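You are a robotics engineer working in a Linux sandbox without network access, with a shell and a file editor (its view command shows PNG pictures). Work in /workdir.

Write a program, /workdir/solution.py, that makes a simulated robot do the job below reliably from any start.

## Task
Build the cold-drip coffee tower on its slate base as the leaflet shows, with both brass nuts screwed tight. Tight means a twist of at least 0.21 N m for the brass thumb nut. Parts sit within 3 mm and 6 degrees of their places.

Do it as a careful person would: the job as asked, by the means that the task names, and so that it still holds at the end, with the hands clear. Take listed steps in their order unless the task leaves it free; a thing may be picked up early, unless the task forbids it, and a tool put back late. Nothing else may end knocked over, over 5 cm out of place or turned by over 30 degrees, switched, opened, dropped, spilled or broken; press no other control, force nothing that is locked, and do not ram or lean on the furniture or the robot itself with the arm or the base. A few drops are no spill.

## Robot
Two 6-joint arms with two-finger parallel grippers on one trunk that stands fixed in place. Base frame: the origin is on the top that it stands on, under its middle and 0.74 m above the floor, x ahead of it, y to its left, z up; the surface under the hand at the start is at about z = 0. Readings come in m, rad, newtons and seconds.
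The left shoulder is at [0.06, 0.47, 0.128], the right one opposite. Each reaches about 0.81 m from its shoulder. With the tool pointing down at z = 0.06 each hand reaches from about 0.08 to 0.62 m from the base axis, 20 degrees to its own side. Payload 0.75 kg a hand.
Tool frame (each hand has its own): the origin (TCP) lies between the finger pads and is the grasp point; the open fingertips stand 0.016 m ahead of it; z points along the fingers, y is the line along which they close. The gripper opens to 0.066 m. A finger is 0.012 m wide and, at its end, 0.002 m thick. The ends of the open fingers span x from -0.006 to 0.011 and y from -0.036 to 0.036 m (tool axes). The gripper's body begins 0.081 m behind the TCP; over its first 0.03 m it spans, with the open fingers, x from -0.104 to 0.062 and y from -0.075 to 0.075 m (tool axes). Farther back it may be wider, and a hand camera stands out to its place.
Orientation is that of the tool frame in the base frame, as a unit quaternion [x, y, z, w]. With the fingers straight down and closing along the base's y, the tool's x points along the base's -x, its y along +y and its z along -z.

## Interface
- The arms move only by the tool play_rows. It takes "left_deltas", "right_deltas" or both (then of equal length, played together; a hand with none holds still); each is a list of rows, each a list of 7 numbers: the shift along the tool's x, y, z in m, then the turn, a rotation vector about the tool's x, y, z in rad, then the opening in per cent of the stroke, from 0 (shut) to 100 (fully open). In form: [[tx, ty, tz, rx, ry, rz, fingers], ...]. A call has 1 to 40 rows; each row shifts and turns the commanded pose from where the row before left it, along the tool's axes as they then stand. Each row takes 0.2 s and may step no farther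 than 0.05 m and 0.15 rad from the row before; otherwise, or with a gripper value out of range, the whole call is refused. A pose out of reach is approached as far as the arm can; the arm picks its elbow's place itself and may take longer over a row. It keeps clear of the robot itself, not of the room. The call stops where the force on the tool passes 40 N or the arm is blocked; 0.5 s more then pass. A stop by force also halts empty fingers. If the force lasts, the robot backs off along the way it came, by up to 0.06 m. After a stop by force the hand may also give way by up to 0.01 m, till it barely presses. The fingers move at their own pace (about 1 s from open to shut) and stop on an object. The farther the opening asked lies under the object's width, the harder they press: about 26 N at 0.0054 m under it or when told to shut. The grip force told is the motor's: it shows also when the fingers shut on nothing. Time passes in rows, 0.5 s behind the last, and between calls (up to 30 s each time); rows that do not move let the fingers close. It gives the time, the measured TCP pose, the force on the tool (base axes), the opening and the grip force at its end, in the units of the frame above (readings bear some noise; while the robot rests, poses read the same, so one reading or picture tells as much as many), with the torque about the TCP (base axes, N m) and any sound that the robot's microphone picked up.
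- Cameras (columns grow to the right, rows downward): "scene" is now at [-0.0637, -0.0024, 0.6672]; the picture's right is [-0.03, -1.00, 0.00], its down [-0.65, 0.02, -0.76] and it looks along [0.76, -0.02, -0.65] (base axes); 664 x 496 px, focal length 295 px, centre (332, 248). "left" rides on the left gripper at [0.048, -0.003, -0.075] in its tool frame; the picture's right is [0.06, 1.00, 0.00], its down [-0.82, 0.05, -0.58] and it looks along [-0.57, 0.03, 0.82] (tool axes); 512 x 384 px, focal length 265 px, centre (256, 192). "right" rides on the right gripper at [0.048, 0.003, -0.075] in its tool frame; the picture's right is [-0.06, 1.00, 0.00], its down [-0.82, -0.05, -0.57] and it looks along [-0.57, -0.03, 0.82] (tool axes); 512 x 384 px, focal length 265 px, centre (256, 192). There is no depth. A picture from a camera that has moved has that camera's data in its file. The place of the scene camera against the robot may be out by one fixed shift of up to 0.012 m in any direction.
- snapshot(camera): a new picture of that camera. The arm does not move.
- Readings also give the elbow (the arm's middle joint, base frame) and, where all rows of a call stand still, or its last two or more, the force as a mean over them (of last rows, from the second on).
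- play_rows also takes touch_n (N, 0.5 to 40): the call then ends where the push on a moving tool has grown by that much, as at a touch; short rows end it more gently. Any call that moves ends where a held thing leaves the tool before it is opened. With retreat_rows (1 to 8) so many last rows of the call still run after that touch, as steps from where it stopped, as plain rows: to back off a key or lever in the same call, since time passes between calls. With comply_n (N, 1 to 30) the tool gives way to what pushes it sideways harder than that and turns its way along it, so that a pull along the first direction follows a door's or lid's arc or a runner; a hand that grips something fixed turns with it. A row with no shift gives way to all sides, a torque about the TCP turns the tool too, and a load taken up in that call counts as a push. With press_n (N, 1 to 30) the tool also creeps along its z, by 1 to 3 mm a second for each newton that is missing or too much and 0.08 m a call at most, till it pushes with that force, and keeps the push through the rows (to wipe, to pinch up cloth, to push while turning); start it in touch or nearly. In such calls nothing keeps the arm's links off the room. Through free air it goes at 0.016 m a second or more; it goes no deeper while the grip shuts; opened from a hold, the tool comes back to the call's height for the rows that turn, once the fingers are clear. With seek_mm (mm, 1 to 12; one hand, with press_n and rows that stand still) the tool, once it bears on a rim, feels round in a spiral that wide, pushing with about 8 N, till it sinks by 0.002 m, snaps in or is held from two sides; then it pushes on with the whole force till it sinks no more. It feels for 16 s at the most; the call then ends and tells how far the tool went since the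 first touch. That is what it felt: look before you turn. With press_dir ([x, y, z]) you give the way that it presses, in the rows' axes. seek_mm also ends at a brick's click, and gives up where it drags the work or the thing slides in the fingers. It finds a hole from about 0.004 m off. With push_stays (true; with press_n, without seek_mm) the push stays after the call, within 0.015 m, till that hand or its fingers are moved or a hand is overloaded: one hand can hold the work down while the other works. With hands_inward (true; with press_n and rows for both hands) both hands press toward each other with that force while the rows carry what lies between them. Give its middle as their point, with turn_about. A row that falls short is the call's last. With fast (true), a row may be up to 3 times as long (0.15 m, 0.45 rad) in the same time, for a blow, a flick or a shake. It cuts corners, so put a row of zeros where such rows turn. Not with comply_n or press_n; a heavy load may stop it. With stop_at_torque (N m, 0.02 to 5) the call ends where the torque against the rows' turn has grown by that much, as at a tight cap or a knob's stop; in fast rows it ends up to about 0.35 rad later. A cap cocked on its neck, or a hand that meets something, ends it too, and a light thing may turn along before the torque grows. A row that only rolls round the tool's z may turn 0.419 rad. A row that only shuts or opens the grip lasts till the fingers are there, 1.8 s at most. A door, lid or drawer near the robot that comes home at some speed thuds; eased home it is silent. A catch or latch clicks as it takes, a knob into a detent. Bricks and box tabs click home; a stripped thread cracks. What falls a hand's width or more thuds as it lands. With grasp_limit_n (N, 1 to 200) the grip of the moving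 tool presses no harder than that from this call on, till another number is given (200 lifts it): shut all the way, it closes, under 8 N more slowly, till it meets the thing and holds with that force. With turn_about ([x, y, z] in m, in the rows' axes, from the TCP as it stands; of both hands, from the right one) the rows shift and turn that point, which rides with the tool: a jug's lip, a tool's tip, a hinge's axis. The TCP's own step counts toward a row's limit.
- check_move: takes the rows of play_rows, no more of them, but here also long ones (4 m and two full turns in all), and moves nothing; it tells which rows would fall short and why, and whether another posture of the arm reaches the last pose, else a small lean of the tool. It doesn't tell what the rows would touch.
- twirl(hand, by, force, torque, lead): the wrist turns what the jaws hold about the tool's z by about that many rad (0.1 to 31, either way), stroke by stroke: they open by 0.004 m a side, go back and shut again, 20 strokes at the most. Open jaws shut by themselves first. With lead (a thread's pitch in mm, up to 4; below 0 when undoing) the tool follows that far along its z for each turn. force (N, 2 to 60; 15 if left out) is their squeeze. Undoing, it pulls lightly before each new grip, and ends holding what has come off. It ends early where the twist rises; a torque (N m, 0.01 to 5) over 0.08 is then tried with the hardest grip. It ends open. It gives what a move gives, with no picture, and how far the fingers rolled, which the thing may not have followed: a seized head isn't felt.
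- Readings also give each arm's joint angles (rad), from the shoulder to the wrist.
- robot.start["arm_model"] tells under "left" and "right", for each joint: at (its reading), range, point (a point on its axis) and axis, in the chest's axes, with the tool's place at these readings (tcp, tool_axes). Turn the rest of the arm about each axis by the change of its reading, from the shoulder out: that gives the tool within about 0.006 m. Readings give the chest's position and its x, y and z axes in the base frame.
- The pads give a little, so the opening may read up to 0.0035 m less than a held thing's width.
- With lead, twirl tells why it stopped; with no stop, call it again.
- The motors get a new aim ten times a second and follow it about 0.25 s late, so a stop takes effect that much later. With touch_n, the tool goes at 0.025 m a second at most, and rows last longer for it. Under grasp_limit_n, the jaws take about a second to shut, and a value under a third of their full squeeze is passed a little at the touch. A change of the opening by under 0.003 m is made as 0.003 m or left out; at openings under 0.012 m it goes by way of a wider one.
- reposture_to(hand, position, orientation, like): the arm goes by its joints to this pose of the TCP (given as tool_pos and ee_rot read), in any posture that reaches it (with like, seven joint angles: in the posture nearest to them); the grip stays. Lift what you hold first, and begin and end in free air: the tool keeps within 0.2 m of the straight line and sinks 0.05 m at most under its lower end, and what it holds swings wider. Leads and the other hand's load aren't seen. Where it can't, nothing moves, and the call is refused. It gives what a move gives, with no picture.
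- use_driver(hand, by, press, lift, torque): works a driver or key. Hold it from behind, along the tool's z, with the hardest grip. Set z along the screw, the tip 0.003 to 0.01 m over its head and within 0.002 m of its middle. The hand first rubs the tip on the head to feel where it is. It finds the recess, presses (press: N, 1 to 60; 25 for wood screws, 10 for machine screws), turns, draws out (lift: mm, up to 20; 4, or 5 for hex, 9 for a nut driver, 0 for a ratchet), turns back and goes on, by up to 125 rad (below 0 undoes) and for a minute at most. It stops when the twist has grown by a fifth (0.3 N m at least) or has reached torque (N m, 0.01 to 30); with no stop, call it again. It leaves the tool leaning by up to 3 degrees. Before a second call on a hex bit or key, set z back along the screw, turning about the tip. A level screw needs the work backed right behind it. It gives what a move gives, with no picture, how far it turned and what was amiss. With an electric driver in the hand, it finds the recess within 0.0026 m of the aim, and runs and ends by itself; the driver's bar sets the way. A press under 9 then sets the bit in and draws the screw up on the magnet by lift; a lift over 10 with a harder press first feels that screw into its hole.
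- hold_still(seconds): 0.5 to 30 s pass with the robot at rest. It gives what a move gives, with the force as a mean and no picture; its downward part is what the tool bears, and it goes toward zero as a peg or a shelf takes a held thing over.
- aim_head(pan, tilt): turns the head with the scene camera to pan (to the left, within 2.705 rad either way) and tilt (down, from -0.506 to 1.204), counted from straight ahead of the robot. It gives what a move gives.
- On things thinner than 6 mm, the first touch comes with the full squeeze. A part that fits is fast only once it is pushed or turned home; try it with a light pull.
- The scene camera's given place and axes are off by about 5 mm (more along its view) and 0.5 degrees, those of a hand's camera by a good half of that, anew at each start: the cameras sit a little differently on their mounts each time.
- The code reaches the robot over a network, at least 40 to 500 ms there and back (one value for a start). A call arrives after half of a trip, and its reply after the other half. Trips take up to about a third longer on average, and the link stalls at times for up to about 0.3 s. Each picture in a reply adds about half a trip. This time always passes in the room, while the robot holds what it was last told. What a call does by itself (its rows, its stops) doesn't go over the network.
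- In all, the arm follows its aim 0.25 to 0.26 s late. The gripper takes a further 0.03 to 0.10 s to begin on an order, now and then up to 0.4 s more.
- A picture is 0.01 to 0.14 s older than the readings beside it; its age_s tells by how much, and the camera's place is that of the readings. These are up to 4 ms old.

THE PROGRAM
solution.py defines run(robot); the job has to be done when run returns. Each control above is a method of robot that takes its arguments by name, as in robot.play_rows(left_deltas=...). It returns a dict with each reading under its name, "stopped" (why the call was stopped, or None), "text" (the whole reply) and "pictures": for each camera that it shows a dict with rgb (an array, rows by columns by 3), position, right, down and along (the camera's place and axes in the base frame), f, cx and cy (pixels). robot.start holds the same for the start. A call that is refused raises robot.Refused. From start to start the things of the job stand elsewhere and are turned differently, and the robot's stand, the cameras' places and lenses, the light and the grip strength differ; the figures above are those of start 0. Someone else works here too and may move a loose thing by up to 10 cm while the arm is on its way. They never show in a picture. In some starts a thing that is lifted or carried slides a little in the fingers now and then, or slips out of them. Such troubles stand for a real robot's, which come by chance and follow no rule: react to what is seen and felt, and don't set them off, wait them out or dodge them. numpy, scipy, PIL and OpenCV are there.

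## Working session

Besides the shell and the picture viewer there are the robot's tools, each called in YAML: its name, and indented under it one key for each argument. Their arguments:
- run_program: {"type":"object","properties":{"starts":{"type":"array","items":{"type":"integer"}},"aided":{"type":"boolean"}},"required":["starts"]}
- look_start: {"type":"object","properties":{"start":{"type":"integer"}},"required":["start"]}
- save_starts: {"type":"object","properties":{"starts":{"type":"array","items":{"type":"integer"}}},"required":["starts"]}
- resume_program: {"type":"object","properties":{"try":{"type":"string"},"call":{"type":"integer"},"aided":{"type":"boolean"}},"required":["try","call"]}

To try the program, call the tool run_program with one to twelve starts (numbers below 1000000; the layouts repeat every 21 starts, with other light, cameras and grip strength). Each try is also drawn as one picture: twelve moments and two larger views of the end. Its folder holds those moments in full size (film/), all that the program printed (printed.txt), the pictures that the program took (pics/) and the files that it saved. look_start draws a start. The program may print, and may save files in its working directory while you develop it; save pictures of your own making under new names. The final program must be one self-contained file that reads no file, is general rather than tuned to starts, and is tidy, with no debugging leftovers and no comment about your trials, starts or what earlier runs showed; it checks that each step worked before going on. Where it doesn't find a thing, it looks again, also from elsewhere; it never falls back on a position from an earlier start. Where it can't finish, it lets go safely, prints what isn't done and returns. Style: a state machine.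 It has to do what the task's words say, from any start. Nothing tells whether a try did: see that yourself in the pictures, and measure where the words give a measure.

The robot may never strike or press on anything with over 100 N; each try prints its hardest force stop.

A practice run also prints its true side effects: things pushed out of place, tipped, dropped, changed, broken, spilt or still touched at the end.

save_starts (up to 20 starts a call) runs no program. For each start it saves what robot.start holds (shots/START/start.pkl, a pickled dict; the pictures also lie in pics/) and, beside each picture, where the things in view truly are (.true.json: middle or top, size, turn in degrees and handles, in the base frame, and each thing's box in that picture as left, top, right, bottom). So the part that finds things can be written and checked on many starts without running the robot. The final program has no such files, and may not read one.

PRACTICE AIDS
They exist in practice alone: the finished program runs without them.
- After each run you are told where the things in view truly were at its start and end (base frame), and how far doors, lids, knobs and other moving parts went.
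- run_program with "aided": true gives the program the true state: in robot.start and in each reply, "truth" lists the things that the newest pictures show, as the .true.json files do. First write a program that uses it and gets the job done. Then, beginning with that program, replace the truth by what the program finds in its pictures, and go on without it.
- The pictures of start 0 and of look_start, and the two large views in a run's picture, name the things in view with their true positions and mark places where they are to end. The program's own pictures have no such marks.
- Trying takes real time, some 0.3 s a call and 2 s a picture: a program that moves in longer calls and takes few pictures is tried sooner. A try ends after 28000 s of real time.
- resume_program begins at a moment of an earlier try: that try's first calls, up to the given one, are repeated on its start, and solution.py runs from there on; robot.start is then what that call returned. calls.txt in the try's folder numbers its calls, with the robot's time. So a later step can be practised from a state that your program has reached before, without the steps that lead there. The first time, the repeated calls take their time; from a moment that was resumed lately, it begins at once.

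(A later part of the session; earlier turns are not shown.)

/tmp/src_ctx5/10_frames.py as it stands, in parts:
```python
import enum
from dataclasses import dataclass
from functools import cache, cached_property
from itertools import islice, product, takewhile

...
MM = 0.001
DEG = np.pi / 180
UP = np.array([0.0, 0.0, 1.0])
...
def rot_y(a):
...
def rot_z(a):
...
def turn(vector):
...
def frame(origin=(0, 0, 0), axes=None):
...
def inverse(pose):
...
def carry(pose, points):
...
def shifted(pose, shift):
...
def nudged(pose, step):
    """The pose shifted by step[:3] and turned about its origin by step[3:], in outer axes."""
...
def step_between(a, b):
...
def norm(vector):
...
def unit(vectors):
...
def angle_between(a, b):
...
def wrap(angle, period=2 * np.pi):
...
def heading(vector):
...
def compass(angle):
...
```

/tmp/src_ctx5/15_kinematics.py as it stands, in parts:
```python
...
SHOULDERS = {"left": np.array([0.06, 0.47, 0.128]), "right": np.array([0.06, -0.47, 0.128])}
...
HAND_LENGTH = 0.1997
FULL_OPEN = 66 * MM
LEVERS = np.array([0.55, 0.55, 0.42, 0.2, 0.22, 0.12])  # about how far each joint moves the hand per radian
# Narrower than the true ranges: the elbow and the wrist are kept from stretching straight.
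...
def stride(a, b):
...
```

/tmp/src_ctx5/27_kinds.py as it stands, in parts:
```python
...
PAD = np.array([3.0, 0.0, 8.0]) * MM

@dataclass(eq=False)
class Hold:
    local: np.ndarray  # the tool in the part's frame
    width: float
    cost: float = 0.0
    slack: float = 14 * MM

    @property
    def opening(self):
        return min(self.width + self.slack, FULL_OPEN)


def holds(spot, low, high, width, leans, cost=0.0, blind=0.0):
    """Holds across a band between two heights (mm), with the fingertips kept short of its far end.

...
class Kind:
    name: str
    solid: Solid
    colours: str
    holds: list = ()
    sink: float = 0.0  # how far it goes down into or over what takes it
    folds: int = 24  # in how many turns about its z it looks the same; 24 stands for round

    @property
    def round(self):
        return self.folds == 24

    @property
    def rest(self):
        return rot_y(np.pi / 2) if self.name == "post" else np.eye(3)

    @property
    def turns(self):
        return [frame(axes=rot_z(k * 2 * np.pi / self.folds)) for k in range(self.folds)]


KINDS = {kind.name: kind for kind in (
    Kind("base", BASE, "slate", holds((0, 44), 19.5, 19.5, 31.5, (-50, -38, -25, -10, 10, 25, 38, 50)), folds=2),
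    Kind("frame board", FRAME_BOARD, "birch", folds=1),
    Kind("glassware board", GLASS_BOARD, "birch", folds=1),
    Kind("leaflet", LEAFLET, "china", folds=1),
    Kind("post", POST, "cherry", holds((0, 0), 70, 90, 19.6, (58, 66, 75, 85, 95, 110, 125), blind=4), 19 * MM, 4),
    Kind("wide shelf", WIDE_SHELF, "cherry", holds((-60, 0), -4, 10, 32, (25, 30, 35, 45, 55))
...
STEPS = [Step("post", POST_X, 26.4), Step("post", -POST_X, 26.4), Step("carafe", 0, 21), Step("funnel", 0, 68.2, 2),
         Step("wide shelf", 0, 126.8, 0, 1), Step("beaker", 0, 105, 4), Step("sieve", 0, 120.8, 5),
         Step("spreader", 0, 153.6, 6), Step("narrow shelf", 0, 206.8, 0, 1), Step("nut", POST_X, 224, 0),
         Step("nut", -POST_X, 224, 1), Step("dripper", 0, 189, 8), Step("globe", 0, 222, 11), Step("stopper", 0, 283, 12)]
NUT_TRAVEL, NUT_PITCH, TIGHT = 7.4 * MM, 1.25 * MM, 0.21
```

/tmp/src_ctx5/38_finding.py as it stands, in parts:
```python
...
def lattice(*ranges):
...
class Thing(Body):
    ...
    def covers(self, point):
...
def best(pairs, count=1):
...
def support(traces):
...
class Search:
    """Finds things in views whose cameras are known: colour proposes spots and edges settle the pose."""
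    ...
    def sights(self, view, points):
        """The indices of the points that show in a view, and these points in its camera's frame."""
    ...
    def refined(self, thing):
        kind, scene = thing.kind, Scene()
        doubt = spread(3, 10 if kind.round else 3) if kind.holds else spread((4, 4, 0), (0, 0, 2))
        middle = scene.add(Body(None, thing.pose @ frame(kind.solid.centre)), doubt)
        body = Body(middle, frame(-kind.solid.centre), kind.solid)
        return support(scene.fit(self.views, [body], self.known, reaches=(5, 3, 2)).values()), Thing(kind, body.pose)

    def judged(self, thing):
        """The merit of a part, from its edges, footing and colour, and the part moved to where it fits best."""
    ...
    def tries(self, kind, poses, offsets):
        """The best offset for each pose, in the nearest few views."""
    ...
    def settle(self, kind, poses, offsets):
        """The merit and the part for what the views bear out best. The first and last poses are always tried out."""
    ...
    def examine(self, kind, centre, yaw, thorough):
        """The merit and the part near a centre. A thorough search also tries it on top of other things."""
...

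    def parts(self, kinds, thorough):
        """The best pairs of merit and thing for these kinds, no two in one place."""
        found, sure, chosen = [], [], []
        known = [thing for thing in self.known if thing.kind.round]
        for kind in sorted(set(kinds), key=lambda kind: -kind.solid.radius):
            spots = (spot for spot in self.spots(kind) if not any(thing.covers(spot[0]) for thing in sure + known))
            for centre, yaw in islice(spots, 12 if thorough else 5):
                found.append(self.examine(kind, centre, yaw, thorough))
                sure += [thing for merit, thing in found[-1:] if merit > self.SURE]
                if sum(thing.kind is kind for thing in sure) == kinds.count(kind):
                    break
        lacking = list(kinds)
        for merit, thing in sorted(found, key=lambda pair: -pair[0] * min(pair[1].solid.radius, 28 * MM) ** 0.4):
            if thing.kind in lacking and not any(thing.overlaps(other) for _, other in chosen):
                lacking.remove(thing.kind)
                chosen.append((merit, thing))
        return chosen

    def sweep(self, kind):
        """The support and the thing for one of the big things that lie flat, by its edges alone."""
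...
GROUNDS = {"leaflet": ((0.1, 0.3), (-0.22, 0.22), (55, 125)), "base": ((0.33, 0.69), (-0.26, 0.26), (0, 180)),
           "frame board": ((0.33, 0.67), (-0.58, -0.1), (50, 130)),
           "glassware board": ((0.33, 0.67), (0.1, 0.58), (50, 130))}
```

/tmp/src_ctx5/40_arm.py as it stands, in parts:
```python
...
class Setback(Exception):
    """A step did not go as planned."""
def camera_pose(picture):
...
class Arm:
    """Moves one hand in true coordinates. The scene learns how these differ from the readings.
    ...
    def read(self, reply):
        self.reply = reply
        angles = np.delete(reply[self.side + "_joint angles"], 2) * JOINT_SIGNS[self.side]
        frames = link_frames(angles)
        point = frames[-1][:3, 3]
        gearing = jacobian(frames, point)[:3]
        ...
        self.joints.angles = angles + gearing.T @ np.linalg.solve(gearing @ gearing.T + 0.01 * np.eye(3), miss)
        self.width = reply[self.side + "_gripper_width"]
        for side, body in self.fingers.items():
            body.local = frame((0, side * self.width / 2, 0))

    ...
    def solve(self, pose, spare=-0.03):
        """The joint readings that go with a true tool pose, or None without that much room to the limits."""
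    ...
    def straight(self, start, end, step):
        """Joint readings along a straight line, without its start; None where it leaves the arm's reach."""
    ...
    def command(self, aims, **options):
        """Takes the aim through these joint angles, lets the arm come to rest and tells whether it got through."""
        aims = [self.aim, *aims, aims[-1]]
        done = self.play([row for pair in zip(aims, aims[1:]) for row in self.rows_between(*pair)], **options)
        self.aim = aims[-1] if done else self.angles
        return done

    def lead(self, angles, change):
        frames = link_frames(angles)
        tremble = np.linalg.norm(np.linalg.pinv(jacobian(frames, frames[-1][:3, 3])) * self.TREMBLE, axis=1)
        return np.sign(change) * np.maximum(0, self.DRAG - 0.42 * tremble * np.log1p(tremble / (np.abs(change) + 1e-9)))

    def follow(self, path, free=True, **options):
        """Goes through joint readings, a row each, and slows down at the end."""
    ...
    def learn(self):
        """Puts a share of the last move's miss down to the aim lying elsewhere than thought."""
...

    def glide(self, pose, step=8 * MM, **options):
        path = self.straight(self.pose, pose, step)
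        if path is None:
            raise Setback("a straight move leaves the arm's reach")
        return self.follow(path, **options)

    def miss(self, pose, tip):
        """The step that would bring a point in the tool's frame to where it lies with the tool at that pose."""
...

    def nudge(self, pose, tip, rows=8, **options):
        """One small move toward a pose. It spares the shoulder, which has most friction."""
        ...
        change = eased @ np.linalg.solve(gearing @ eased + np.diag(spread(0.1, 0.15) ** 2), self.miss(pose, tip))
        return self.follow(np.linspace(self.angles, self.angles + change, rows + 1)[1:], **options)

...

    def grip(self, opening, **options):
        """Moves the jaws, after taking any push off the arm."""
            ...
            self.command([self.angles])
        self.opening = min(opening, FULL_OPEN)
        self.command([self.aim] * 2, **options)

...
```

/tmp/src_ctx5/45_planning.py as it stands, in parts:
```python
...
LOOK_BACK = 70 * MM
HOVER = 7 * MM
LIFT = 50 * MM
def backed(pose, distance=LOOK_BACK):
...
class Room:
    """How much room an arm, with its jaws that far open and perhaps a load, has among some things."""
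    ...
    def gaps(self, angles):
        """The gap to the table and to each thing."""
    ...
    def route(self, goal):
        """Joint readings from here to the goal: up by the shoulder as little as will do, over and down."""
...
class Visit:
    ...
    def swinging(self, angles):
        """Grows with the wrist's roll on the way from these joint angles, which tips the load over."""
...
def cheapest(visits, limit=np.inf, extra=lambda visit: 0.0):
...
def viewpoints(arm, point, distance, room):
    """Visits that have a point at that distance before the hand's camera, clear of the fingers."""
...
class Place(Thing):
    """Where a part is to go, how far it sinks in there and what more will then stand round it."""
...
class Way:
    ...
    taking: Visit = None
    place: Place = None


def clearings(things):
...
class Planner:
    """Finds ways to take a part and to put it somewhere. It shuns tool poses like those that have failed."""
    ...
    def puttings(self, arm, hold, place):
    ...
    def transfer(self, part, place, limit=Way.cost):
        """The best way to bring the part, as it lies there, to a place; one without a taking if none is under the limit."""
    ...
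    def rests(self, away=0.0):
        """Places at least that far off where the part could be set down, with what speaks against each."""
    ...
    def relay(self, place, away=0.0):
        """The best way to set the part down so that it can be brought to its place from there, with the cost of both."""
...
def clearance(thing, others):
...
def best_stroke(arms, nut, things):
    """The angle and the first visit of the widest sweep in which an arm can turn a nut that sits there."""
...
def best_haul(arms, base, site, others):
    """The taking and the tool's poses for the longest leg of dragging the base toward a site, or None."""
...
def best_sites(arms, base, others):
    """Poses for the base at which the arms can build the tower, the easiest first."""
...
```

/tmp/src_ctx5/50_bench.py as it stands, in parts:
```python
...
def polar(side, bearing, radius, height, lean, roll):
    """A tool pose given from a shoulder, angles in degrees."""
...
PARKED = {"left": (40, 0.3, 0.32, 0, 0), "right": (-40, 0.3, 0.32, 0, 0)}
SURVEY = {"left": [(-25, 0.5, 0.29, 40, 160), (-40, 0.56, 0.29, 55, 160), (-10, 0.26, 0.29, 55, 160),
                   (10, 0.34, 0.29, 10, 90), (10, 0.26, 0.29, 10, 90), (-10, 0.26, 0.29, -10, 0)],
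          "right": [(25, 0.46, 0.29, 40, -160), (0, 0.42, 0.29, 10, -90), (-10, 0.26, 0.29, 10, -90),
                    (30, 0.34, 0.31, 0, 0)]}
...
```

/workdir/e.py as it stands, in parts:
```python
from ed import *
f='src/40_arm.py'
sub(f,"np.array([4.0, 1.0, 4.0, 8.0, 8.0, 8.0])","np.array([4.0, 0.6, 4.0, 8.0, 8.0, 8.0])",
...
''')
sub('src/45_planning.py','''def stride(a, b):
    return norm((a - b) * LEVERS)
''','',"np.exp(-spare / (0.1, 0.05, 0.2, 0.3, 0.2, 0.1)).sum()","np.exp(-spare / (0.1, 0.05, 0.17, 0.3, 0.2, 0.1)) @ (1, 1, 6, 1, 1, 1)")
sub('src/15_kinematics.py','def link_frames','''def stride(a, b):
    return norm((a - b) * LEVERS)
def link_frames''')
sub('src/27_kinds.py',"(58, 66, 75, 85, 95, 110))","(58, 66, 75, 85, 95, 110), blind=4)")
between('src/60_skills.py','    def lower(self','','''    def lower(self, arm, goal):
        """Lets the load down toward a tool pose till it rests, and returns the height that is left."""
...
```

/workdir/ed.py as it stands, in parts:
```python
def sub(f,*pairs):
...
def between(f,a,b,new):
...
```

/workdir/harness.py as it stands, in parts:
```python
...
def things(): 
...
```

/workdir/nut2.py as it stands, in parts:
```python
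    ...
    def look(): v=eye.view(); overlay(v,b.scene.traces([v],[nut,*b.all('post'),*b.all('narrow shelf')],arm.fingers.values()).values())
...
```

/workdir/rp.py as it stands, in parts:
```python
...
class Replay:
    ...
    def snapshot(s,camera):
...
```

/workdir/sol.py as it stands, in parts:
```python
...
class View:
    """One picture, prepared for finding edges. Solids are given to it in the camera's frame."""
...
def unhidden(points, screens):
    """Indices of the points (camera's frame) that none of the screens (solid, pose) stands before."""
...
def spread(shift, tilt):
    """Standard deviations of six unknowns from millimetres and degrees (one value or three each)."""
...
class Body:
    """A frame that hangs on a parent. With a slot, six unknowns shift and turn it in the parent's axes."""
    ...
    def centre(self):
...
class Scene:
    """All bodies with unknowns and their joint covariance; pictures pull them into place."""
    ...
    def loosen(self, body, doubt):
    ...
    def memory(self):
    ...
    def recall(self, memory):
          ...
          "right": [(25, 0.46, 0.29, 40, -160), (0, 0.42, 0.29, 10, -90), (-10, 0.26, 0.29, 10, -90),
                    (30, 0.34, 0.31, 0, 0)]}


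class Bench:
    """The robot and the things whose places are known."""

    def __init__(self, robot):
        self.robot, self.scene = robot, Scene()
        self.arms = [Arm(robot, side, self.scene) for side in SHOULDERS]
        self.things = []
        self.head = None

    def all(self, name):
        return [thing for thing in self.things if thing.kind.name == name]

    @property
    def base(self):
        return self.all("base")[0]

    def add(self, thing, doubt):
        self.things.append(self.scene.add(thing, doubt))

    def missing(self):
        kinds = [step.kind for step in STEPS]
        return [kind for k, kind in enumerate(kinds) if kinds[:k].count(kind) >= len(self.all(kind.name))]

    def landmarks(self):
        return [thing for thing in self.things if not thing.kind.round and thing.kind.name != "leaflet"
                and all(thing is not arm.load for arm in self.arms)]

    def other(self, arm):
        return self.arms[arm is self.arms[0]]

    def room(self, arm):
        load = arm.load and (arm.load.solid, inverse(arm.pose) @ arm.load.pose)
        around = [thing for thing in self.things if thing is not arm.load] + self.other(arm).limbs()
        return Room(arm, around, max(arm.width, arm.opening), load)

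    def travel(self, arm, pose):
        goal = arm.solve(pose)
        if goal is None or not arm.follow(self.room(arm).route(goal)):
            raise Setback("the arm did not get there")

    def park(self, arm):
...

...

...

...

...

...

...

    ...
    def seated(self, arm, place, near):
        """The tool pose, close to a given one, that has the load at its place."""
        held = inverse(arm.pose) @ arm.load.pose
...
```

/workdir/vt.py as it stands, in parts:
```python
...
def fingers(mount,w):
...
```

```bash
cd /workdir && cat > /tmp/e1.py <<'EOF'
from ed import *
sub('src/10_frames.py','import enum\n','import enum\nfrom collections import Counter\nfrom copy import copy\n')
sub('src/27_kinds.py','''    sink: float = 0.0  # how far it goes down into or over what takes it
''','''    sink: float = 0.0  # how far it goes down into or over what takes it; none for what stays flat on the table
''','''for k in range(self.folds)]

''','''for k in range(self.folds)]

    def doubt(self, mm):
        """Standard deviations for the pose of such a thing whose place is known to about that many millimetres."""
        if not self.sink:
            return spread((mm, mm, 0), (0, 0, 0.6 * mm))
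        return spread((mm, mm, mm / 2), mm * (1.2 if self.round else 0.5))

''')
sub('src/38_finding.py','if kind.holds else spread((4','if kind.sink else spread((4',
'''    def parts(self, kinds, thorough):''','''    def near(self, part):
        """The merit and the part if it has only tipped, sunk or risen from where it was."""
        kind, tilts = part.kind, np.arange(-3, 4) * (15 if part.kind.round else 4) * DEG
        poses = [frame(part.centre, turn(tilt)) @ frame(-part.centre) @ part.pose for tilt in lattice(tilts, tilts, [0])]
        across, rise = np.arange(-12, 13, 3) * MM, kind.sink + 12 * MM
        return self.settle(kind, [part.pose, *poses], lattice(across, across, np.arange(-rise, rise, 3 * MM)))

    def parts(self, kinds, thorough):''')
sub('src/40_arm.py','''        """Takes the aim through these joint angles, lets the arm come to rest and tells whether it got through."""
''','''        """Takes the aim through these joint angles and lets the arm come to rest. False tells of a stop on torque."""
''','''        self.aim = aims[-1] if done else self.angles
        return done
''','''        self.aim = aims[-1] if done else self.angles
        if self.load and self.width < EMPTY:
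            raise Setback(f"the {self.load.kind.name} has slipped out of the hand")
        if not done and "torque" not in str(self.reply["stopped"]):
            raise Setback(f"the {self.side} arm fell short: {self.reply['stopped'] or 'out of reach'}")
        return done
''','''        return self.follow(path, **options)

    def miss''','''        self.follow(path)

    def miss''','def glide(self, pose, step=8 * MM, **options):','def glide(self, pose, step=8 * MM):',
'''    def nudge(self, pose, tip, rows=8, **options):''','''    def nudge(self, pose, tip, free=True):''',
'''        return self.follow(np.linspace(self.angles, self.angles + change, rows + 1)[1:], **options)''','''        self.follow(np.linspace(self.angles, self.angles + change, 9)[1:], free)''',
'''    def grip(self, opening, **options):''','''    def grip(self, opening):''','''        self.command([self.aim] * 2, **options)''','''        self.command([self.aim] * 2)''')
sub('src/15_kinematics.py','FULL_OPEN = 66 * MM\n','FULL_OPEN, EMPTY = 66 * MM, 3 * MM\n')
sub('src/45_planning.py','''@dataclass
class Way:''','''class Seat(Place):
    """A step's place on the tower. It follows the base, and the parts that take it where these have strayed."""

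    def __init__(self, base, step, built):
        super().__init__(step.kind, step.local, step.kind.sink)
        self.parent, self.takers = base, [(built[k], inverse(STEPS[k].local) @ step.local) for k in step.under]

    @property
    def pose(self):
        ideal = self.outer @ self.local
        stray = sum((part.pose @ local - ideal)[:3, 3] / len(self.takers) for part, local in self.takers) * np.array([1, 1, 0])
        return shifted(ideal, unit(stray) * max(0.0, norm(stray) - 0.4 * MM))

    def has(self, part, depths=(0.0, 0.0)):
        """Whether the part sits here, or between two depths under here."""
        miss = part.centre - self.centre
        miss[2] += np.clip(-miss[2], *depths)
        askew = 0 if self.kind.round else wrap(heading(part.pose[:, 0]) - heading(self.pose[:, 0]), 2 * np.pi / self.kind.folds)
        return norm(miss) < 3 * MM and max(angle_between(part.pose[:3, 2], UP), abs(askew)) < 6 * DEG


@dataclass
class Way:''')
between('src/50_bench.py','class Bench:',None,'''class Bench:
    """The robot and the things: those whose places are known, those built into the tower and those lost from sight."""

    def __init__(self, robot):
        self.robot, self.scene = robot, Scene()
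        self.arms = [Arm(robot, side, self.scene) for side in SHOULDERS]
        self.things, self.built, self.lost = [], [], []
        self.losses = Counter()
        self.head = self.base = None

    def add(self, thing, doubt):
        self.things.append(self.scene.add(thing, doubt))

    def lose(self, thing):
        self.scene.put(thing, None, thing.pose, spread(0, 0))
        self.things.remove(thing)
        self.lost.append(thing)
        self.losses[thing.kind] += 1

    def besides(self, *some):
        return [thing for thing in self.things if thing not in some]

    def loose(self, kind):
        return [thing for thing in self.besides(*self.built) if thing.kind is kind]

    def missing(self):
        return list((Counter(step.kind for step in STEPS) - Counter(thing.kind for thing in self.things)).elements())

    def landmarks(self):
        return [thing for thing in self.besides(*(arm.load for arm in self.arms))
                if thing in self.built or not thing.kind.round and thing.kind.name != "leaflet"]

    def other(self, arm):
        return self.arms[arm is self.arms[0]]

    def room(self, arm):
        load = arm.load and (arm.load.solid, inverse(arm.pose) @ arm.load.pose)
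        return Room(arm, self.besides(arm.load) + self.other(arm).limbs(), max(arm.width, arm.opening), load)

    def park(self, arm):
        pose = polar(arm.side, *PARKED[arm.side])
        if norm(step_between(arm.pose, pose)[:3]) > 50 * MM:
            arm.follow(self.room(arm).route(arm.solve(pose)))

    def travel(self, arm, pose):
        """Parks the other arm and brings this one to a pose, its jaws open unless it has a load."""
        goal = arm.solve(pose)
        if goal is None:
            raise Setback("a pose is out of the arm's reach")
        self.park(self.other(arm))
        arm.opening = 0 if arm.load else FULL_OPEN
        arm.follow(self.room(arm).route(goal))

    def fit(self, arm, view, bodies, **options):
        others = [body for body in (*self.things, *arm.fingers.values()) if body not in bodies]
        return {body: trace for (_, body), trace in self.scene.fit([view], bodies, others, **options).items()}

    def register(self, arm, view, unsure=None):
        """Ties the hand's place to the landmarks, but for one that may have moved."""
        self.fit(arm, view, [thing for thing in self.landmarks() if thing is not unsure] + list(arm.fingers.values()))

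    def frozen(self, view):
        """A copy of the view with its camera and the arms fixed where they stand now."""
        limbs = [limb for arm in self.arms for limb in arm.limbs() if limb is not view.camera.parent]
        view = copy(view)
        view.camera = Body(None, view.camera.pose)
        view.screens = [(limb.solid, inverse(view.camera.pose) @ limb.pose) for limb in limbs]
        return view

    def audit(self, view):
        """Gives up for lost what should show plainly in a view and does not."""
        view = self.frozen(view)
        for thing in self.besides(*self.built, *(arm.load for arm in self.arms)):
            search = Search([view], self.besides(thing))
            skin = carry(thing.pose, thing.solid.skin(6 * MM))
            upper = skin[skin[:, 2] > thing.centre[2]]
            if thing.kind.holds and len(search.sights(view, upper)[0]) > 0.6 * len(upper):
                if search.judged(thing)[0] < 0.25 / (1 + self.losses[thing.kind] / 2):
                    self.lose(thing)
        if self.lost:
            raise Setback(f"the {self.lost[0].kind.name} is not where it was")

    def overview(self):
        if not self.head:
            self.robot.aim_head(pan=0.12, tilt=0.85)
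        picture = self.robot.snapshot(camera="scene")["pictures"]["scene"]
        self.head = self.head or self.scene.add(Body(None, camera_pose(picture)), spread(12, 0.6))
        return View(picture, self.head)

    def survey(self):
        """Finds the big things from the head, calibrates the arms on them and returns the views."""
        self.things = [Search([self.overview()], []).sweep(KINDS["leaflet"])[1]]
        for arm in self.arms:
            self.park(arm)
            self.scene.loosen(arm.shoulder, spread((12, 12, 0), 0))
        self.things, view = [], self.overview()
        for name in GROUNDS:
            share, thing = Search([view], self.things).sweep(KINDS[name])
            self.add(thing, spread((6, 6, 0), (0, 0, 1.5)) * (name != "base"))
        leaflet, base = self.things[:2]
        self.scene.fit([view], self.things)
        views = [self.calibrate(arm, count, leaflet) for arm in self.arms for count in range(len(SURVEY[arm.side]))]
        view.camera, self.base = Body(None, self.head.pose), base
        return [view, *views]

    def calibrate(self, arm, count, leaflet):
        self.travel(arm, polar(arm.side, *SURVEY[arm.side][count]))
        view = arm.view()
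        self.fit(arm, view, list(arm.fingers.values()), slide=20 * (count == 0), reaches=(10, 6, 4, 2))
        self.fit(arm, view, self.landmarks(), slide=(45, 12, 8)[min(count, 2)],
                 rolls=(0,) if count else range(-12, 13, 2), reaches=(12, 7, 4, 2))
        self.fit(arm, view, [leaflet])
        return self.frozen(view)

    def look_at(self, point, distance, count):
        """Views of a point from that many sides."""
        rooms = {arm: Room(arm, self.things + self.lost, FULL_OPEN) for arm in self.arms if not arm.load}
        visits = [visit for arm, room in rooms.items() for visit in viewpoints(arm, point, distance, room)]
        around = [thing for thing in self.things if not thing.covers(point)]
        views = []

        def dullness(visit):
            eye = carry(visit.pose, visit.arm.camera.local[:3, 3])
            alike = sum(np.exp(-(angle_between(eye - point, view.camera.pose[:3, 3] - point) / 0.7) ** 2) for view in views)
            hidden = not len(unhidden(point[None] - eye, [(thing.solid, shifted(thing.pose, -eye)) for thing in around]))
            return (4 * (angle_between(eye - point, UP) - 40 * DEG) ** 2 + 4 * alike + 5 * hidden
                    + stride(visit.arm.angles, visit.path[0]))

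        for _ in range(count):
            visit = cheapest(visits, extra=dullness)
            if visit:
                self.travel(visit.arm, visit.pose)
                view = visit.arm.view()
                self.register(visit.arm, view)
                views.append(self.frozen(view))
        return views

    def spot(self, views, thorough):
        """Adds the missing parts that show in these views, the doubtful and the toppled ones after a closer look."""
        for merit, thing in best(Search(views, self.things).parts(self.missing(), thorough), len(STEPS)):
            toppled = thing.kind.round and thing.pose[2, 2] < 0.95
            if Search.FAINT < merit and (merit < Search.SURE or toppled):
                close = Search(self.look_at(thing.centre, 0.24, 2), self.things)
                merit, thing = close.examine(thing.kind, thing.centre, thing.yaw, thorough)
            if merit > Search.LIKELY:
                self.add(thing, thing.kind.doubt(2))

    def recover_base(self):
        for arm in self.arms:
            self.park(arm)
        _, found = Search([self.frozen(self.overview())], self.besides(*self.built)).sweep(self.base.kind)
        self.scene.put(self.base, None, found.pose, self.base.kind.doubt(4))
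        self.lost.remove(self.base)
        self.things.append(self.base)
        self.look_at(self.base.centre, 0.35, 2)

    def recover_part(self, part):
        """Looks for a lost part where it was, and on the table round there."""
        views = self.look_at(part.centre, 0.27, 3)
        self.lost.remove(part)
        merit, found = Search(views, self.things).near(part)
        if merit > Search.LIKELY:
            self.add(found, part.kind.doubt(1.5))
        elif part.centre[2] > 0.08:
            views += self.look_at(part.centre * (1, 1, 0.1), 0.35, 3)
        self.spot(views + [self.frozen(self.overview())], False)

    def hunt(self, kind):
        """Looks over the table, region by region, till no part of a kind is missing."""
        for x, y in REGIONS:
            if kind in self.missing():
                views = self.look_at(np.array([x, y, 0.02]), 0.35, 3) + [self.frozen(self.overview())]
                self.spot(views, False)
                self.spot(views, True)


''')
sub('src/50_bench.py','''                    (30, 0.34, 0.31, 0, 0)]}
''','''                    (30, 0.34, 0.31, 0, 0)]}
REGIONS = [(0.5, 0.25), (0.55, 0), (0.5, -0.3), (0.4, 0.45), (0.25, 0.3), (0.35, 0), (0.25, -0.35)]
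''')
EOF
python3 /tmp/e1.py 2>&1 | tail -3 || true; PYTHONPATH=$PYTHONPATH:/workdir python3 -c "print(1)"; cp /tmp/e1.py e1_.py; python3 e1_.py; rm e1_.py
cat > src/60_skills.py <<'EOF'
# ---------------------------------------------------------------- handling things

class Workshop(Bench):
    """Takes, puts, drags and screws."""

    def approach(self, thing, visit):
        """Brings the open jaws round a thing, looking twice on the way."""
        arm, local = visit.arm, inverse(thing.pose) @ visit.pose
        self.travel(arm, backed(visit.pose))
        view = arm.view()
        self.scene.loosen(thing, thing.kind.doubt(1.5))
        self.register(arm, view, thing)
        self.audit(view)
        self.fit(arm, view, [thing], slide=12, reaches=(8, 4, 2))
        arm.glide(backed(thing.pose @ local, 30 * MM))
        self.fit(arm, arm.view(), [thing])
        arm.opening = visit.hold.opening
        for back, within in ((14 * MM, 1.5 * MM), (0, 0.8 * MM)):
            arm.glide(backed(thing.pose @ local, back), 5 * MM)
            arm.settle(backed(thing.pose @ local, back), within=within)

    @staticmethod
    def shut(arm, thing, hold):
        arm.grip(0)
        if not -5 * MM < arm.width - hold.width < 2 * MM:
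            raise Setback(f"the jaws missed the {thing.kind.name}")

    def take(self, part, taking):
        arm = taking.arm
        self.approach(part, taking)
        self.shut(arm, part, taking.hold)
        held = inverse(arm.pose) @ part.pose
        held[1, 3] -= carry(held, (inverse(held) @ frame(PAD))[:3, 3] * np.abs(part.kind.spine))[1]
        self.scene.put(arm.grasp, arm.tool, arm.pose @ frame(PAD), spread((1, 0.5, 1), (1.5, 2.5, 1)))
        self.scene.put(part, arm.grasp, arm.pose @ held, spread(0, 0))
        arm.load = part
        arm.glide(shifted(arm.pose, UP * LIFT), 6 * MM)
        self.check_load(arm)

    def check_load(self, arm):
        """Looks how the load lies in the jaws and where the hand is, and returns the view."""
        view, part = arm.view(), arm.load
        self.scene.loosen(arm.grasp, spread((1, 0.2, 1), (0.5, 2, 0.5)))
        before, outcomes = self.scene.memory(), []
        for handicap, slip in ((0, np.eye(4)), (0.05, self.slip(arm, view))):
            self.scene.recall(before)
            arm.grasp.local = slip @ arm.grasp.local
            trace = self.fit(arm, view, [part], reaches=(12, 7, 4, 2))[part]
            outcomes.append((support([trace]) - handicap, self.scene.memory()))
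        self.scene.recall(best(outcomes)[0][1])
        self.register(arm, view)
        return view

    def slip(self, arm, view):
        """The slide and the pivot between the pads, in the tool's frame, that lay the load best on the view's edges."""
        part, slides = arm.load, np.arange(-16, 17, 2) * MM
        poses = [arm.pose @ frame(PAD, rot_y(pivot * DEG)) @ frame(-PAD) @ inverse(arm.pose) @ part.pose
                 for pivot in range(-64, 65, 4)]
        search = Search([self.frozen(view)], self.besides(part))
        _, found = best(search.tries(part.kind, poses, lattice(slides, [0], slides) @ arm.pose[:3, :3].T))[0]
        return inverse(arm.pose) @ found.pose @ inverse(part.pose) @ arm.pose

    @staticmethod
    def hold_of(arm, slack):
        return Hold(inverse(arm.load.pose) @ arm.pose, arm.width + 1 * MM, slack=slack)

    @staticmethod
    def seating(arm, place, near):
        """The tool pose, close to a given one, that has the load at its place."""
        held, pose = inverse(arm.pose) @ arm.load.pose, place.pose
        axes = (inverse(pose) @ near @ held)[:3, :3]
        spin = np.arctan2(axes[1, 0] - axes[0, 1], axes[0, 0] + axes[1, 1])
        if not place.kind.round:
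            spin -= wrap(spin, 2 * np.pi / place.kind.folds)
        return pose @ frame(axes=rot_z(spin)) @ inverse(held)

    def put(self, place, putting):
        """Brings the load over a place, lets it down there, feeling round if it sticks, and leaves it."""
        arm, height = putting.arm, place.sink + 4 * MM
        hover = UP * (place.sink + HOVER)
        self.travel(arm, backed(shifted(putting.pose, hover)))
        self.audit(self.check_load(arm))
        if norm(step_between(putting.pose, self.seating(arm, place, putting.pose)) / spread(8, 9)) > 1:
            raise Setback(f"the {place.kind.name} has shifted in the hand")
        arm.glide(shifted(self.seating(arm, place, putting.pose), hover))
        for attempt in range(8):
            self.check_load(arm)
            aside = compass(2.4 * attempt) * 0.6 * MM * np.sqrt(max(0, attempt - 1))
            goal = shifted(self.seating(arm, place, putting.pose), aside)
            left = self.lower(arm, goal, height, place.sink)
            self.jostle()
            if left < min(place.sink / 2, 5 * MM):
                return self.leave(arm, place, putting.hold)
            height = min(left + 5 * MM, place.sink + 4 * MM)
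            arm.glide(shifted(goal, UP * height), 3 * MM)
        arm.glide(shifted(goal, hover), 4 * MM)
        raise Setback(f"the {place.kind.name} does not go down")

    @staticmethod
    def lower(arm, goal, height, sink):
        """Lets the load down from a height over a tool pose till it rests, and returns the height that is left."""
        tip = carry(inverse(arm.pose) @ arm.load.pose, UP * arm.load.solid.corners[:, 2].min())
        arm.settle(shifted(goal, UP * height), tip, 0.9 * MM)
        left = wanted = -arm.miss(goal, tip)[2]
        stalls = 0
        while stalls < 1 + (left > 1.5 * MM) and left > -3 * MM:
            wanted = min(wanted, left + 2 * MM) - (10 if 12 * MM < left < sink - 28 * MM else 5) * MM
            wanted = max(wanted, left - 10 * MM)
            arm.nudge(shifted(goal, UP * wanted), tip, free=False)
            before, left = left, -arm.miss(goal, tip)[2]
            stalls = (stalls + 1) * (before - left < 1 * MM)
            if before - left > 3 * MM:
                arm.learn()
        return left

    def jostle(self):
        """Allows for the tower having been nudged."""
        self.scene.loosen(self.base, self.base.kind.doubt(1))
        for part in self.built:
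            self.scene.loosen(part, part.kind.doubt(0.3))

    def leave(self, arm, place, hold):
        """Lets go of the load, backs off and looks how it has come to rest."""
        part, arm.load = arm.load, None
        self.scene.put(part, place.parent, place.pose, part.kind.doubt(2))
        self.release(arm, hold.opening)
        view = arm.view()
        self.register(arm, view, part)
        if self.fit(arm, view, [part])[part].support < 0.45:
            self.lose(part)
        return part

    def release(self, arm, opening):
        arm.grip(opening)
        self.withdraw(arm, -arm.pose[:3, 2])

    @staticmethod
    def withdraw(arm, direction):
        """Goes straight out of close quarters, as far as the arm reaches."""
        for distance in np.linspace(LOOK_BACK, 10 * MM, 7):
            path = arm.straight(arm.pose, shifted(arm.pose, direction * distance), 6 * MM)
            if path:
                return arm.follow(path)

    def drag(self, taking, poses):
        """Slides the base over the table along with the tool."""
        arm, base = taking.arm, self.base
        self.approach(base, taking)
        self.shut(arm, base, taking.hold)
        held = inverse(arm.pose) @ base.pose
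        try:
            arm.trace([shifted(pose, -UP * 1 * MM) for pose in poses[1:]])
        finally:
            moved = arm.pose @ held
            self.scene.put(base, None, frame(moved[:3, 3] * (1, 1, 0), rot_z(heading(moved[:, 0]))), base.kind.doubt(6))
        self.release(arm, taking.hold.opening)
        view = arm.view()
        self.register(arm, view, base)
        if self.fit(arm, view, [base], slide=40, rolls=range(-12, 13, 3), reaches=(12, 7, 4, 2))[base].support < 0.5:
            self.lose(base)

    def screw(self, nut):
        """Runs a nut down in long strokes, tightens it in short ones and returns the twist that it then bears."""
        span, visit = best_stroke(self.arms, nut.pose[:3, 3], self.besides(nut))
        if span < 20 * DEG:
            raise Setback("there is no room to turn the nut")
        arm, offset = visit.arm, frame(-nut.centre) @ visit.pose
        lowest = nut.centre[2] - nut.pose[2, 3] + NUT_SET - NUT_TRAVEL

        def swing_to(angle, step, drop=0.0, **options):
            now = span / 2 + wrap(heading(offset[:, 1]) - heading(arm.pose[:, 1]) - span / 2)
            angles = np.linspace(now, angle, int(abs(angle - now) / step) + 2)[1:]
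            return arm.trace([frame(nut.centre - UP * drop, rot_z(-a)) @ offset for a in angles], **options)

        def stroke(first, step, drop, limit):
            swing_to(first, 6 * DEG)
            arm.learn()
            if len(idle) % 4 == 0:
                self.jostle()
                self.scene.loosen(nut, nut.kind.doubt(0.4))
                self.fit(arm, arm.view(), [nut, *self.landmarks()])
            arm.settle(frame(nut.centre, rot_z(-first)) @ offset, PAD, 1 * MM)
            self.shut(arm, nut, visit.hold)
            twist = arm.twist - np.median(idle) if swing_to(span, step, drop, stop_at_torque=limit) else limit + 0.05
            arm.grip(visit.hold.opening)
            return twist

        swing_to(span, 4 * DEG)
        idle, twists = [arm.twist], []
        for _ in range(int(1.7 * 2 * np.pi * NUT_TRAVEL / NUT_PITCH / span) + 12):
            if twists:
                twist = stroke(span - 16 * DEG, 1 * DEG, 0, 0.33)
            else:
                twist = stroke(0, 4 * DEG, 2 * MM, 0.06)
                idle.append(np.median(idle) + twist)
                nut.local = shifted(nut.local, -UP * min(NUT_PITCH * span / (2 * np.pi), nut.centre[2] - lowest))
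            twists = twists + [twist] if twist > 0.09 else []
            if sum(twist > TIGHT + 0.02 for twist in twists) == 5 or len(twists) == 14:
                self.withdraw(arm, -arm.pose[:3, 2])
                return sorted(twists)[-2]
        raise Setback("the nut turns without getting tight")

    def make_safe(self, arm):
        """After a setback: finds out whether a load is still there, and takes the hand out of close quarters."""
        part, arm.load = arm.load, None
        arm.grip(0 if part else max(arm.opening, arm.width + 10 * MM))
        if part and arm.width < EMPTY:
            self.lose(part)
        else:
            arm.load = part
        if self.room(arm).gaps(arm.angles).min() < 10 * MM:
            self.withdraw(arm, UP if arm.load else -arm.pose[:3, 2])


EOF
cat > src/70_machine.py <<'EOF'
# ---------------------------------------------------------------- the state machine

State = enum.Enum("State", "DECIDE SURVEY SEARCH SITE HAUL PLAN TAKE PUT SET_DOWN SCREW RECOVER FINISH END")


class Job:
    """Each state is a method that returns the next state. A setback leads to RECOVER, too many of them to the finish."""
    PATIENCE = 14

    def __init__(self, robot):
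        self.robot, self.shop = robot, Workshop(robot)
        self.sites = self.way = None
        self.tries, self.shunned, self.flaws = 0, [], []

    def run(self):
        state = State.DECIDE
        while state is not State.END and self.tries < 2 * self.PATIENCE:
            try:
                state = getattr(self, state.name.lower())()
            except (Setback, self.robot.Refused) as setback:
                print(f"{state.name}: {setback}")
                self.tries += 1
                state = State.RECOVER
        undone = [f"the {step.kind.name} is not in place" for step in STEPS[len(self.shop.built):]] + self.flaws
        print("Not done: " + "; ".join(undone) if undone else "The tower is built.")

    @property
    def seat(self):
        return Seat(self.shop.base, STEPS[len(self.shop.built)], self.shop.built)

    @property
    def carrier(self):
        return next((arm for arm in self.shop.arms if arm.load), None)

    def planner(self, part):
        return Planner(self.shop.arms, part, self.shop.things, self.shunned)

    def accept(self, part):
        self.shop.scene.put(part, self.shop.base, part.pose, part.kind.doubt(1))
        self.shop.built.append(part)
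        self.tries, self.shunned = 0, []
        print(f"The {part.kind.name} is in place.")

    def decide(self):
        if self.tries > self.PATIENCE or len(self.shop.built) == len(STEPS):
            return State.SET_DOWN if self.carrier else State.FINISH
        if not self.shop.base:
            return State.SURVEY
        if self.shop.lost:
            return State.SEARCH
        if self.carrier:
            return State.PUT
        if self.sites is None:
            return State.SITE
        return State.HAUL if self.sites else State.PLAN

    def survey(self):
        views = self.shop.survey()
        self.shop.spot(views, False)
        self.shop.spot(views, True)
        for kind in self.shop.missing():
            self.shop.hunt(kind)
        return State.DECIDE

    def search(self):
        if self.shop.base in self.shop.lost:
            self.shop.recover_base()
            self.sites = [] if self.shop.built else None
        else:
            part = self.shop.lost[0]
            self.shop.recover_part(part)
            self.shop.hunt(part.kind)
        return State.DECIDE

    def site(self):
        self.sites = best_sites(self.shop.arms, self.shop.base, self.shop.besides(self.shop.base))
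        return State.HAUL

    def haul(self):
        """Drags the base to the best site that it can be brought to."""
        shop, base, site = self.shop, self.shop.base, self.sites[0]
        askew = base.yaw - heading(site[:, 0])
        there = norm(base.pose[:3, 3] - site[:3, 3]) < 8 * MM and abs(wrap(askew, np.pi)) < 4 * DEG
        leg = not there and self.tries < self.PATIENCE / 2 and best_haul(shop.arms, base, site, shop.besides(base))
        if leg:
            self.tries += 1
            shop.drag(*leg)
        elif there or len(self.sites) == 1:
            shop.scene.put(base, None, base.pose @ frame(axes=rot_z(wrap(askew, np.pi) - askew)), base.kind.doubt(1))
            self.sites, self.tries = [], 0
        else:
            del self.sites[0]
        return State.DECIDE

    def plan(self):
        """Checks whether the next part is in its seat, and if not, how to bring it there."""
        seat = self.seat
        parts, threaded = self.shop.loose(seat.kind), seat.kind.name == "nut"
        for part in parts:
            if seat.has(part, (0, NUT_TRAVEL * threaded)):
                self.way = Way(part=part, place=seat)
                return State.SCREW if threaded else self.accept(part) or State.DECIDE
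        if not parts:
            self.shop.hunt(seat.kind)
            self.tries += self.PATIENCE // 2
            return State.DECIDE
        ways = [self.planner(part).transfer(part, seat) for part in parts]
        if min(way.cost for way in ways) > 8:
            ways += [self.planner(part).relay(seat) for part in parts]
        ways = [way for way in ways if way.taking] or self.clearing_ways(parts[0])
        if not ways:
            raise Setback(f"there is no way to bring the {seat.kind.name}")
        self.way = min(ways, key=lambda way: way.cost)
        self.tries += 1
        return State.TAKE

    def clearing_ways(self, part):
        """A way to move the nearest neighbour that can be moved away from a part, if there is one."""
        shop = self.shop
        near = [thing for thing in shop.besides(part, *shop.built)
                if thing.kind.sink and norm(thing.centre - part.centre) < 0.12]
        for thing in sorted(near, key=lambda thing: clearance(thing, [part])):
            step = next(step for step in reversed(STEPS) if step.kind is thing.kind)
            way = self.planner(thing).relay(Place(thing.kind, shop.base.pose @ step.local, thing.kind.sink), 0.12)
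            if way.taking:
                return [way]
        return []

    def take(self):
        self.shunned.append(self.way.taking.pose)
        self.shop.take(self.way.part, self.way.taking)
        self.shunned.pop()
        self.way.puts = 0
        return State.PUT

    def put(self):
        arm, place = self.carrier, self.way.place
        hold = self.shop.hold_of(arm, self.way.taking.hold.slack)
        putting = cheapest(self.planner(arm.load).puttings(arm, hold, place), extra=lambda visit: visit.swinging(arm.angles))
        self.way.puts += 1
        if not putting or self.way.puts > 3:
            return State.SET_DOWN
        part = self.shop.put(place, putting)
        if isinstance(place, Seat) and part in self.shop.things and not place.has(part):
            self.shop.lose(part)
        return State.DECIDE

    def set_down(self):
        """Puts the load down on the table."""
        arm = self.carrier
        planner, hold = self.planner(arm.load), self.shop.hold_of(arm, Hold.slack)
        options = [(rest, cost, cheapest(planner.puttings(arm, hold, rest))) for cost, rest in planner.rests()]
        options = [(-cost - putting.cost, (rest, putting)) for rest, cost, putting in options if putting]
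        if not options:
            raise Setback(f"there is no room to set the {arm.load.kind.name} down")
        self.shop.put(*best(options)[0][1])
        return State.DECIDE

    def screw(self):
        nut, seat = self.way.part, self.way.place
        twist = self.shop.screw(nut)
        if not seat.has(nut, (NUT_TRAVEL, NUT_TRAVEL)):
            raise Setback("the nut is stuck short of the shelf")
        if twist < TIGHT:
            self.flaws.append(f"a nut took a twist of only {twist:.2f} N m")
        self.accept(nut)
        return State.DECIDE

    def recover(self):
        for arm in self.shop.arms:
            self.shop.make_safe(arm)
        return State.DECIDE

    def finish(self):
        for arm in self.shop.arms:
            self.shop.park(arm)
        return State.END


def run(robot):
    Job(robot).run()
EOF
cat > e1_.py <<'EOF'
from ed import *
sub('src/27_kinds.py','''    @property
    def turns(self):''','''    @property
    def spine(self):
        """The axis that comes to lie midway between the jaws."""
        return np.eye(3)[0 if self.folds == 2 else 2]

    @property
    def turns(self):''','NUT_TRAVEL, NUT_PITCH, TIGHT = 7.4','NUT_SET, NUT_TRAVEL, NUT_PITCH, TIGHT = 224 * MM, 7.4')
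sub('src/60_skills.py','np.abs(part.kind.spine)','part.kind.spine')
sub('src/40_arm.py','''    def miss(self''','''    def trace(self, poses, **options):
        """Takes the tool through these poses while it works on something."""
        path = [self.solve(pose) for pose in poses]
        if any(angles is None for angles in path):
            raise Setback("a path leaves the arm's reach")
        return self.follow(path, free=False, **options)

    def miss(self''','''        self.width = reply[self.side + "_gripper_width"]
''','''        self.width, self.twist = reply[self.side + "_gripper_width"], reply[self.side + "_wrist_torque"][2]
''')
sub('src/45_planning.py','''    place: Place = None
''','''    place: Place = None
    puts: int = 0
''')
EOF
python3 e1_.py; python3 build.py; python3 -c "import sol"; git status 2>/dev/null | head -1; grep -c "" sol.py; grep -n "class Seat\|def near\|def doubt" sol.py
```

```text
1
2195
498:    def doubt(self, mm):
1070:    def near(self, part):
1399:class Seat(Place):Traceback (most recent call last):
  File "/workdir/e1_.py", line 3, in <module>
    sub('src/27_kinds.py','''    sink: float = 0.0  # how far it goes down into or over what takes it
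    ~~~^^^^^^^^^^^^^^^^^^^^^^^^^^^^^^^^^^^^^^^^^^^^^^^^^^^^^^^^^^^^^^^^^^^^^^^^^^^^^^^^^^^^^^^^^^^^^^
    ''','''    sink: float = 0.0  # how far it goes down into or over what takes it; none for what stays flat on the table
    ^^^^^^^^^^^^^^^^^^^^^^^^^^^^^^^^^^^^^^^^^^^^^^^^^^^^^^^^^^^^^^^^^^^^^^^^^^^^^^^^^^^^^^^^^^^^^^^^^^^^^^^^^^^^^^^^^^^^^^
    ...<9 lines>...
    
    
    ''')
    ^^^^
  File "/workdir/ed.py", line 4, in sub
    assert a in s,(f,a); s=s.replace(a,b)
           ^^^^^^
AssertionError: ('src/27_kinds.py', '    sink: float = 0.0  # how far it goes down into or over what takes it\n')
```

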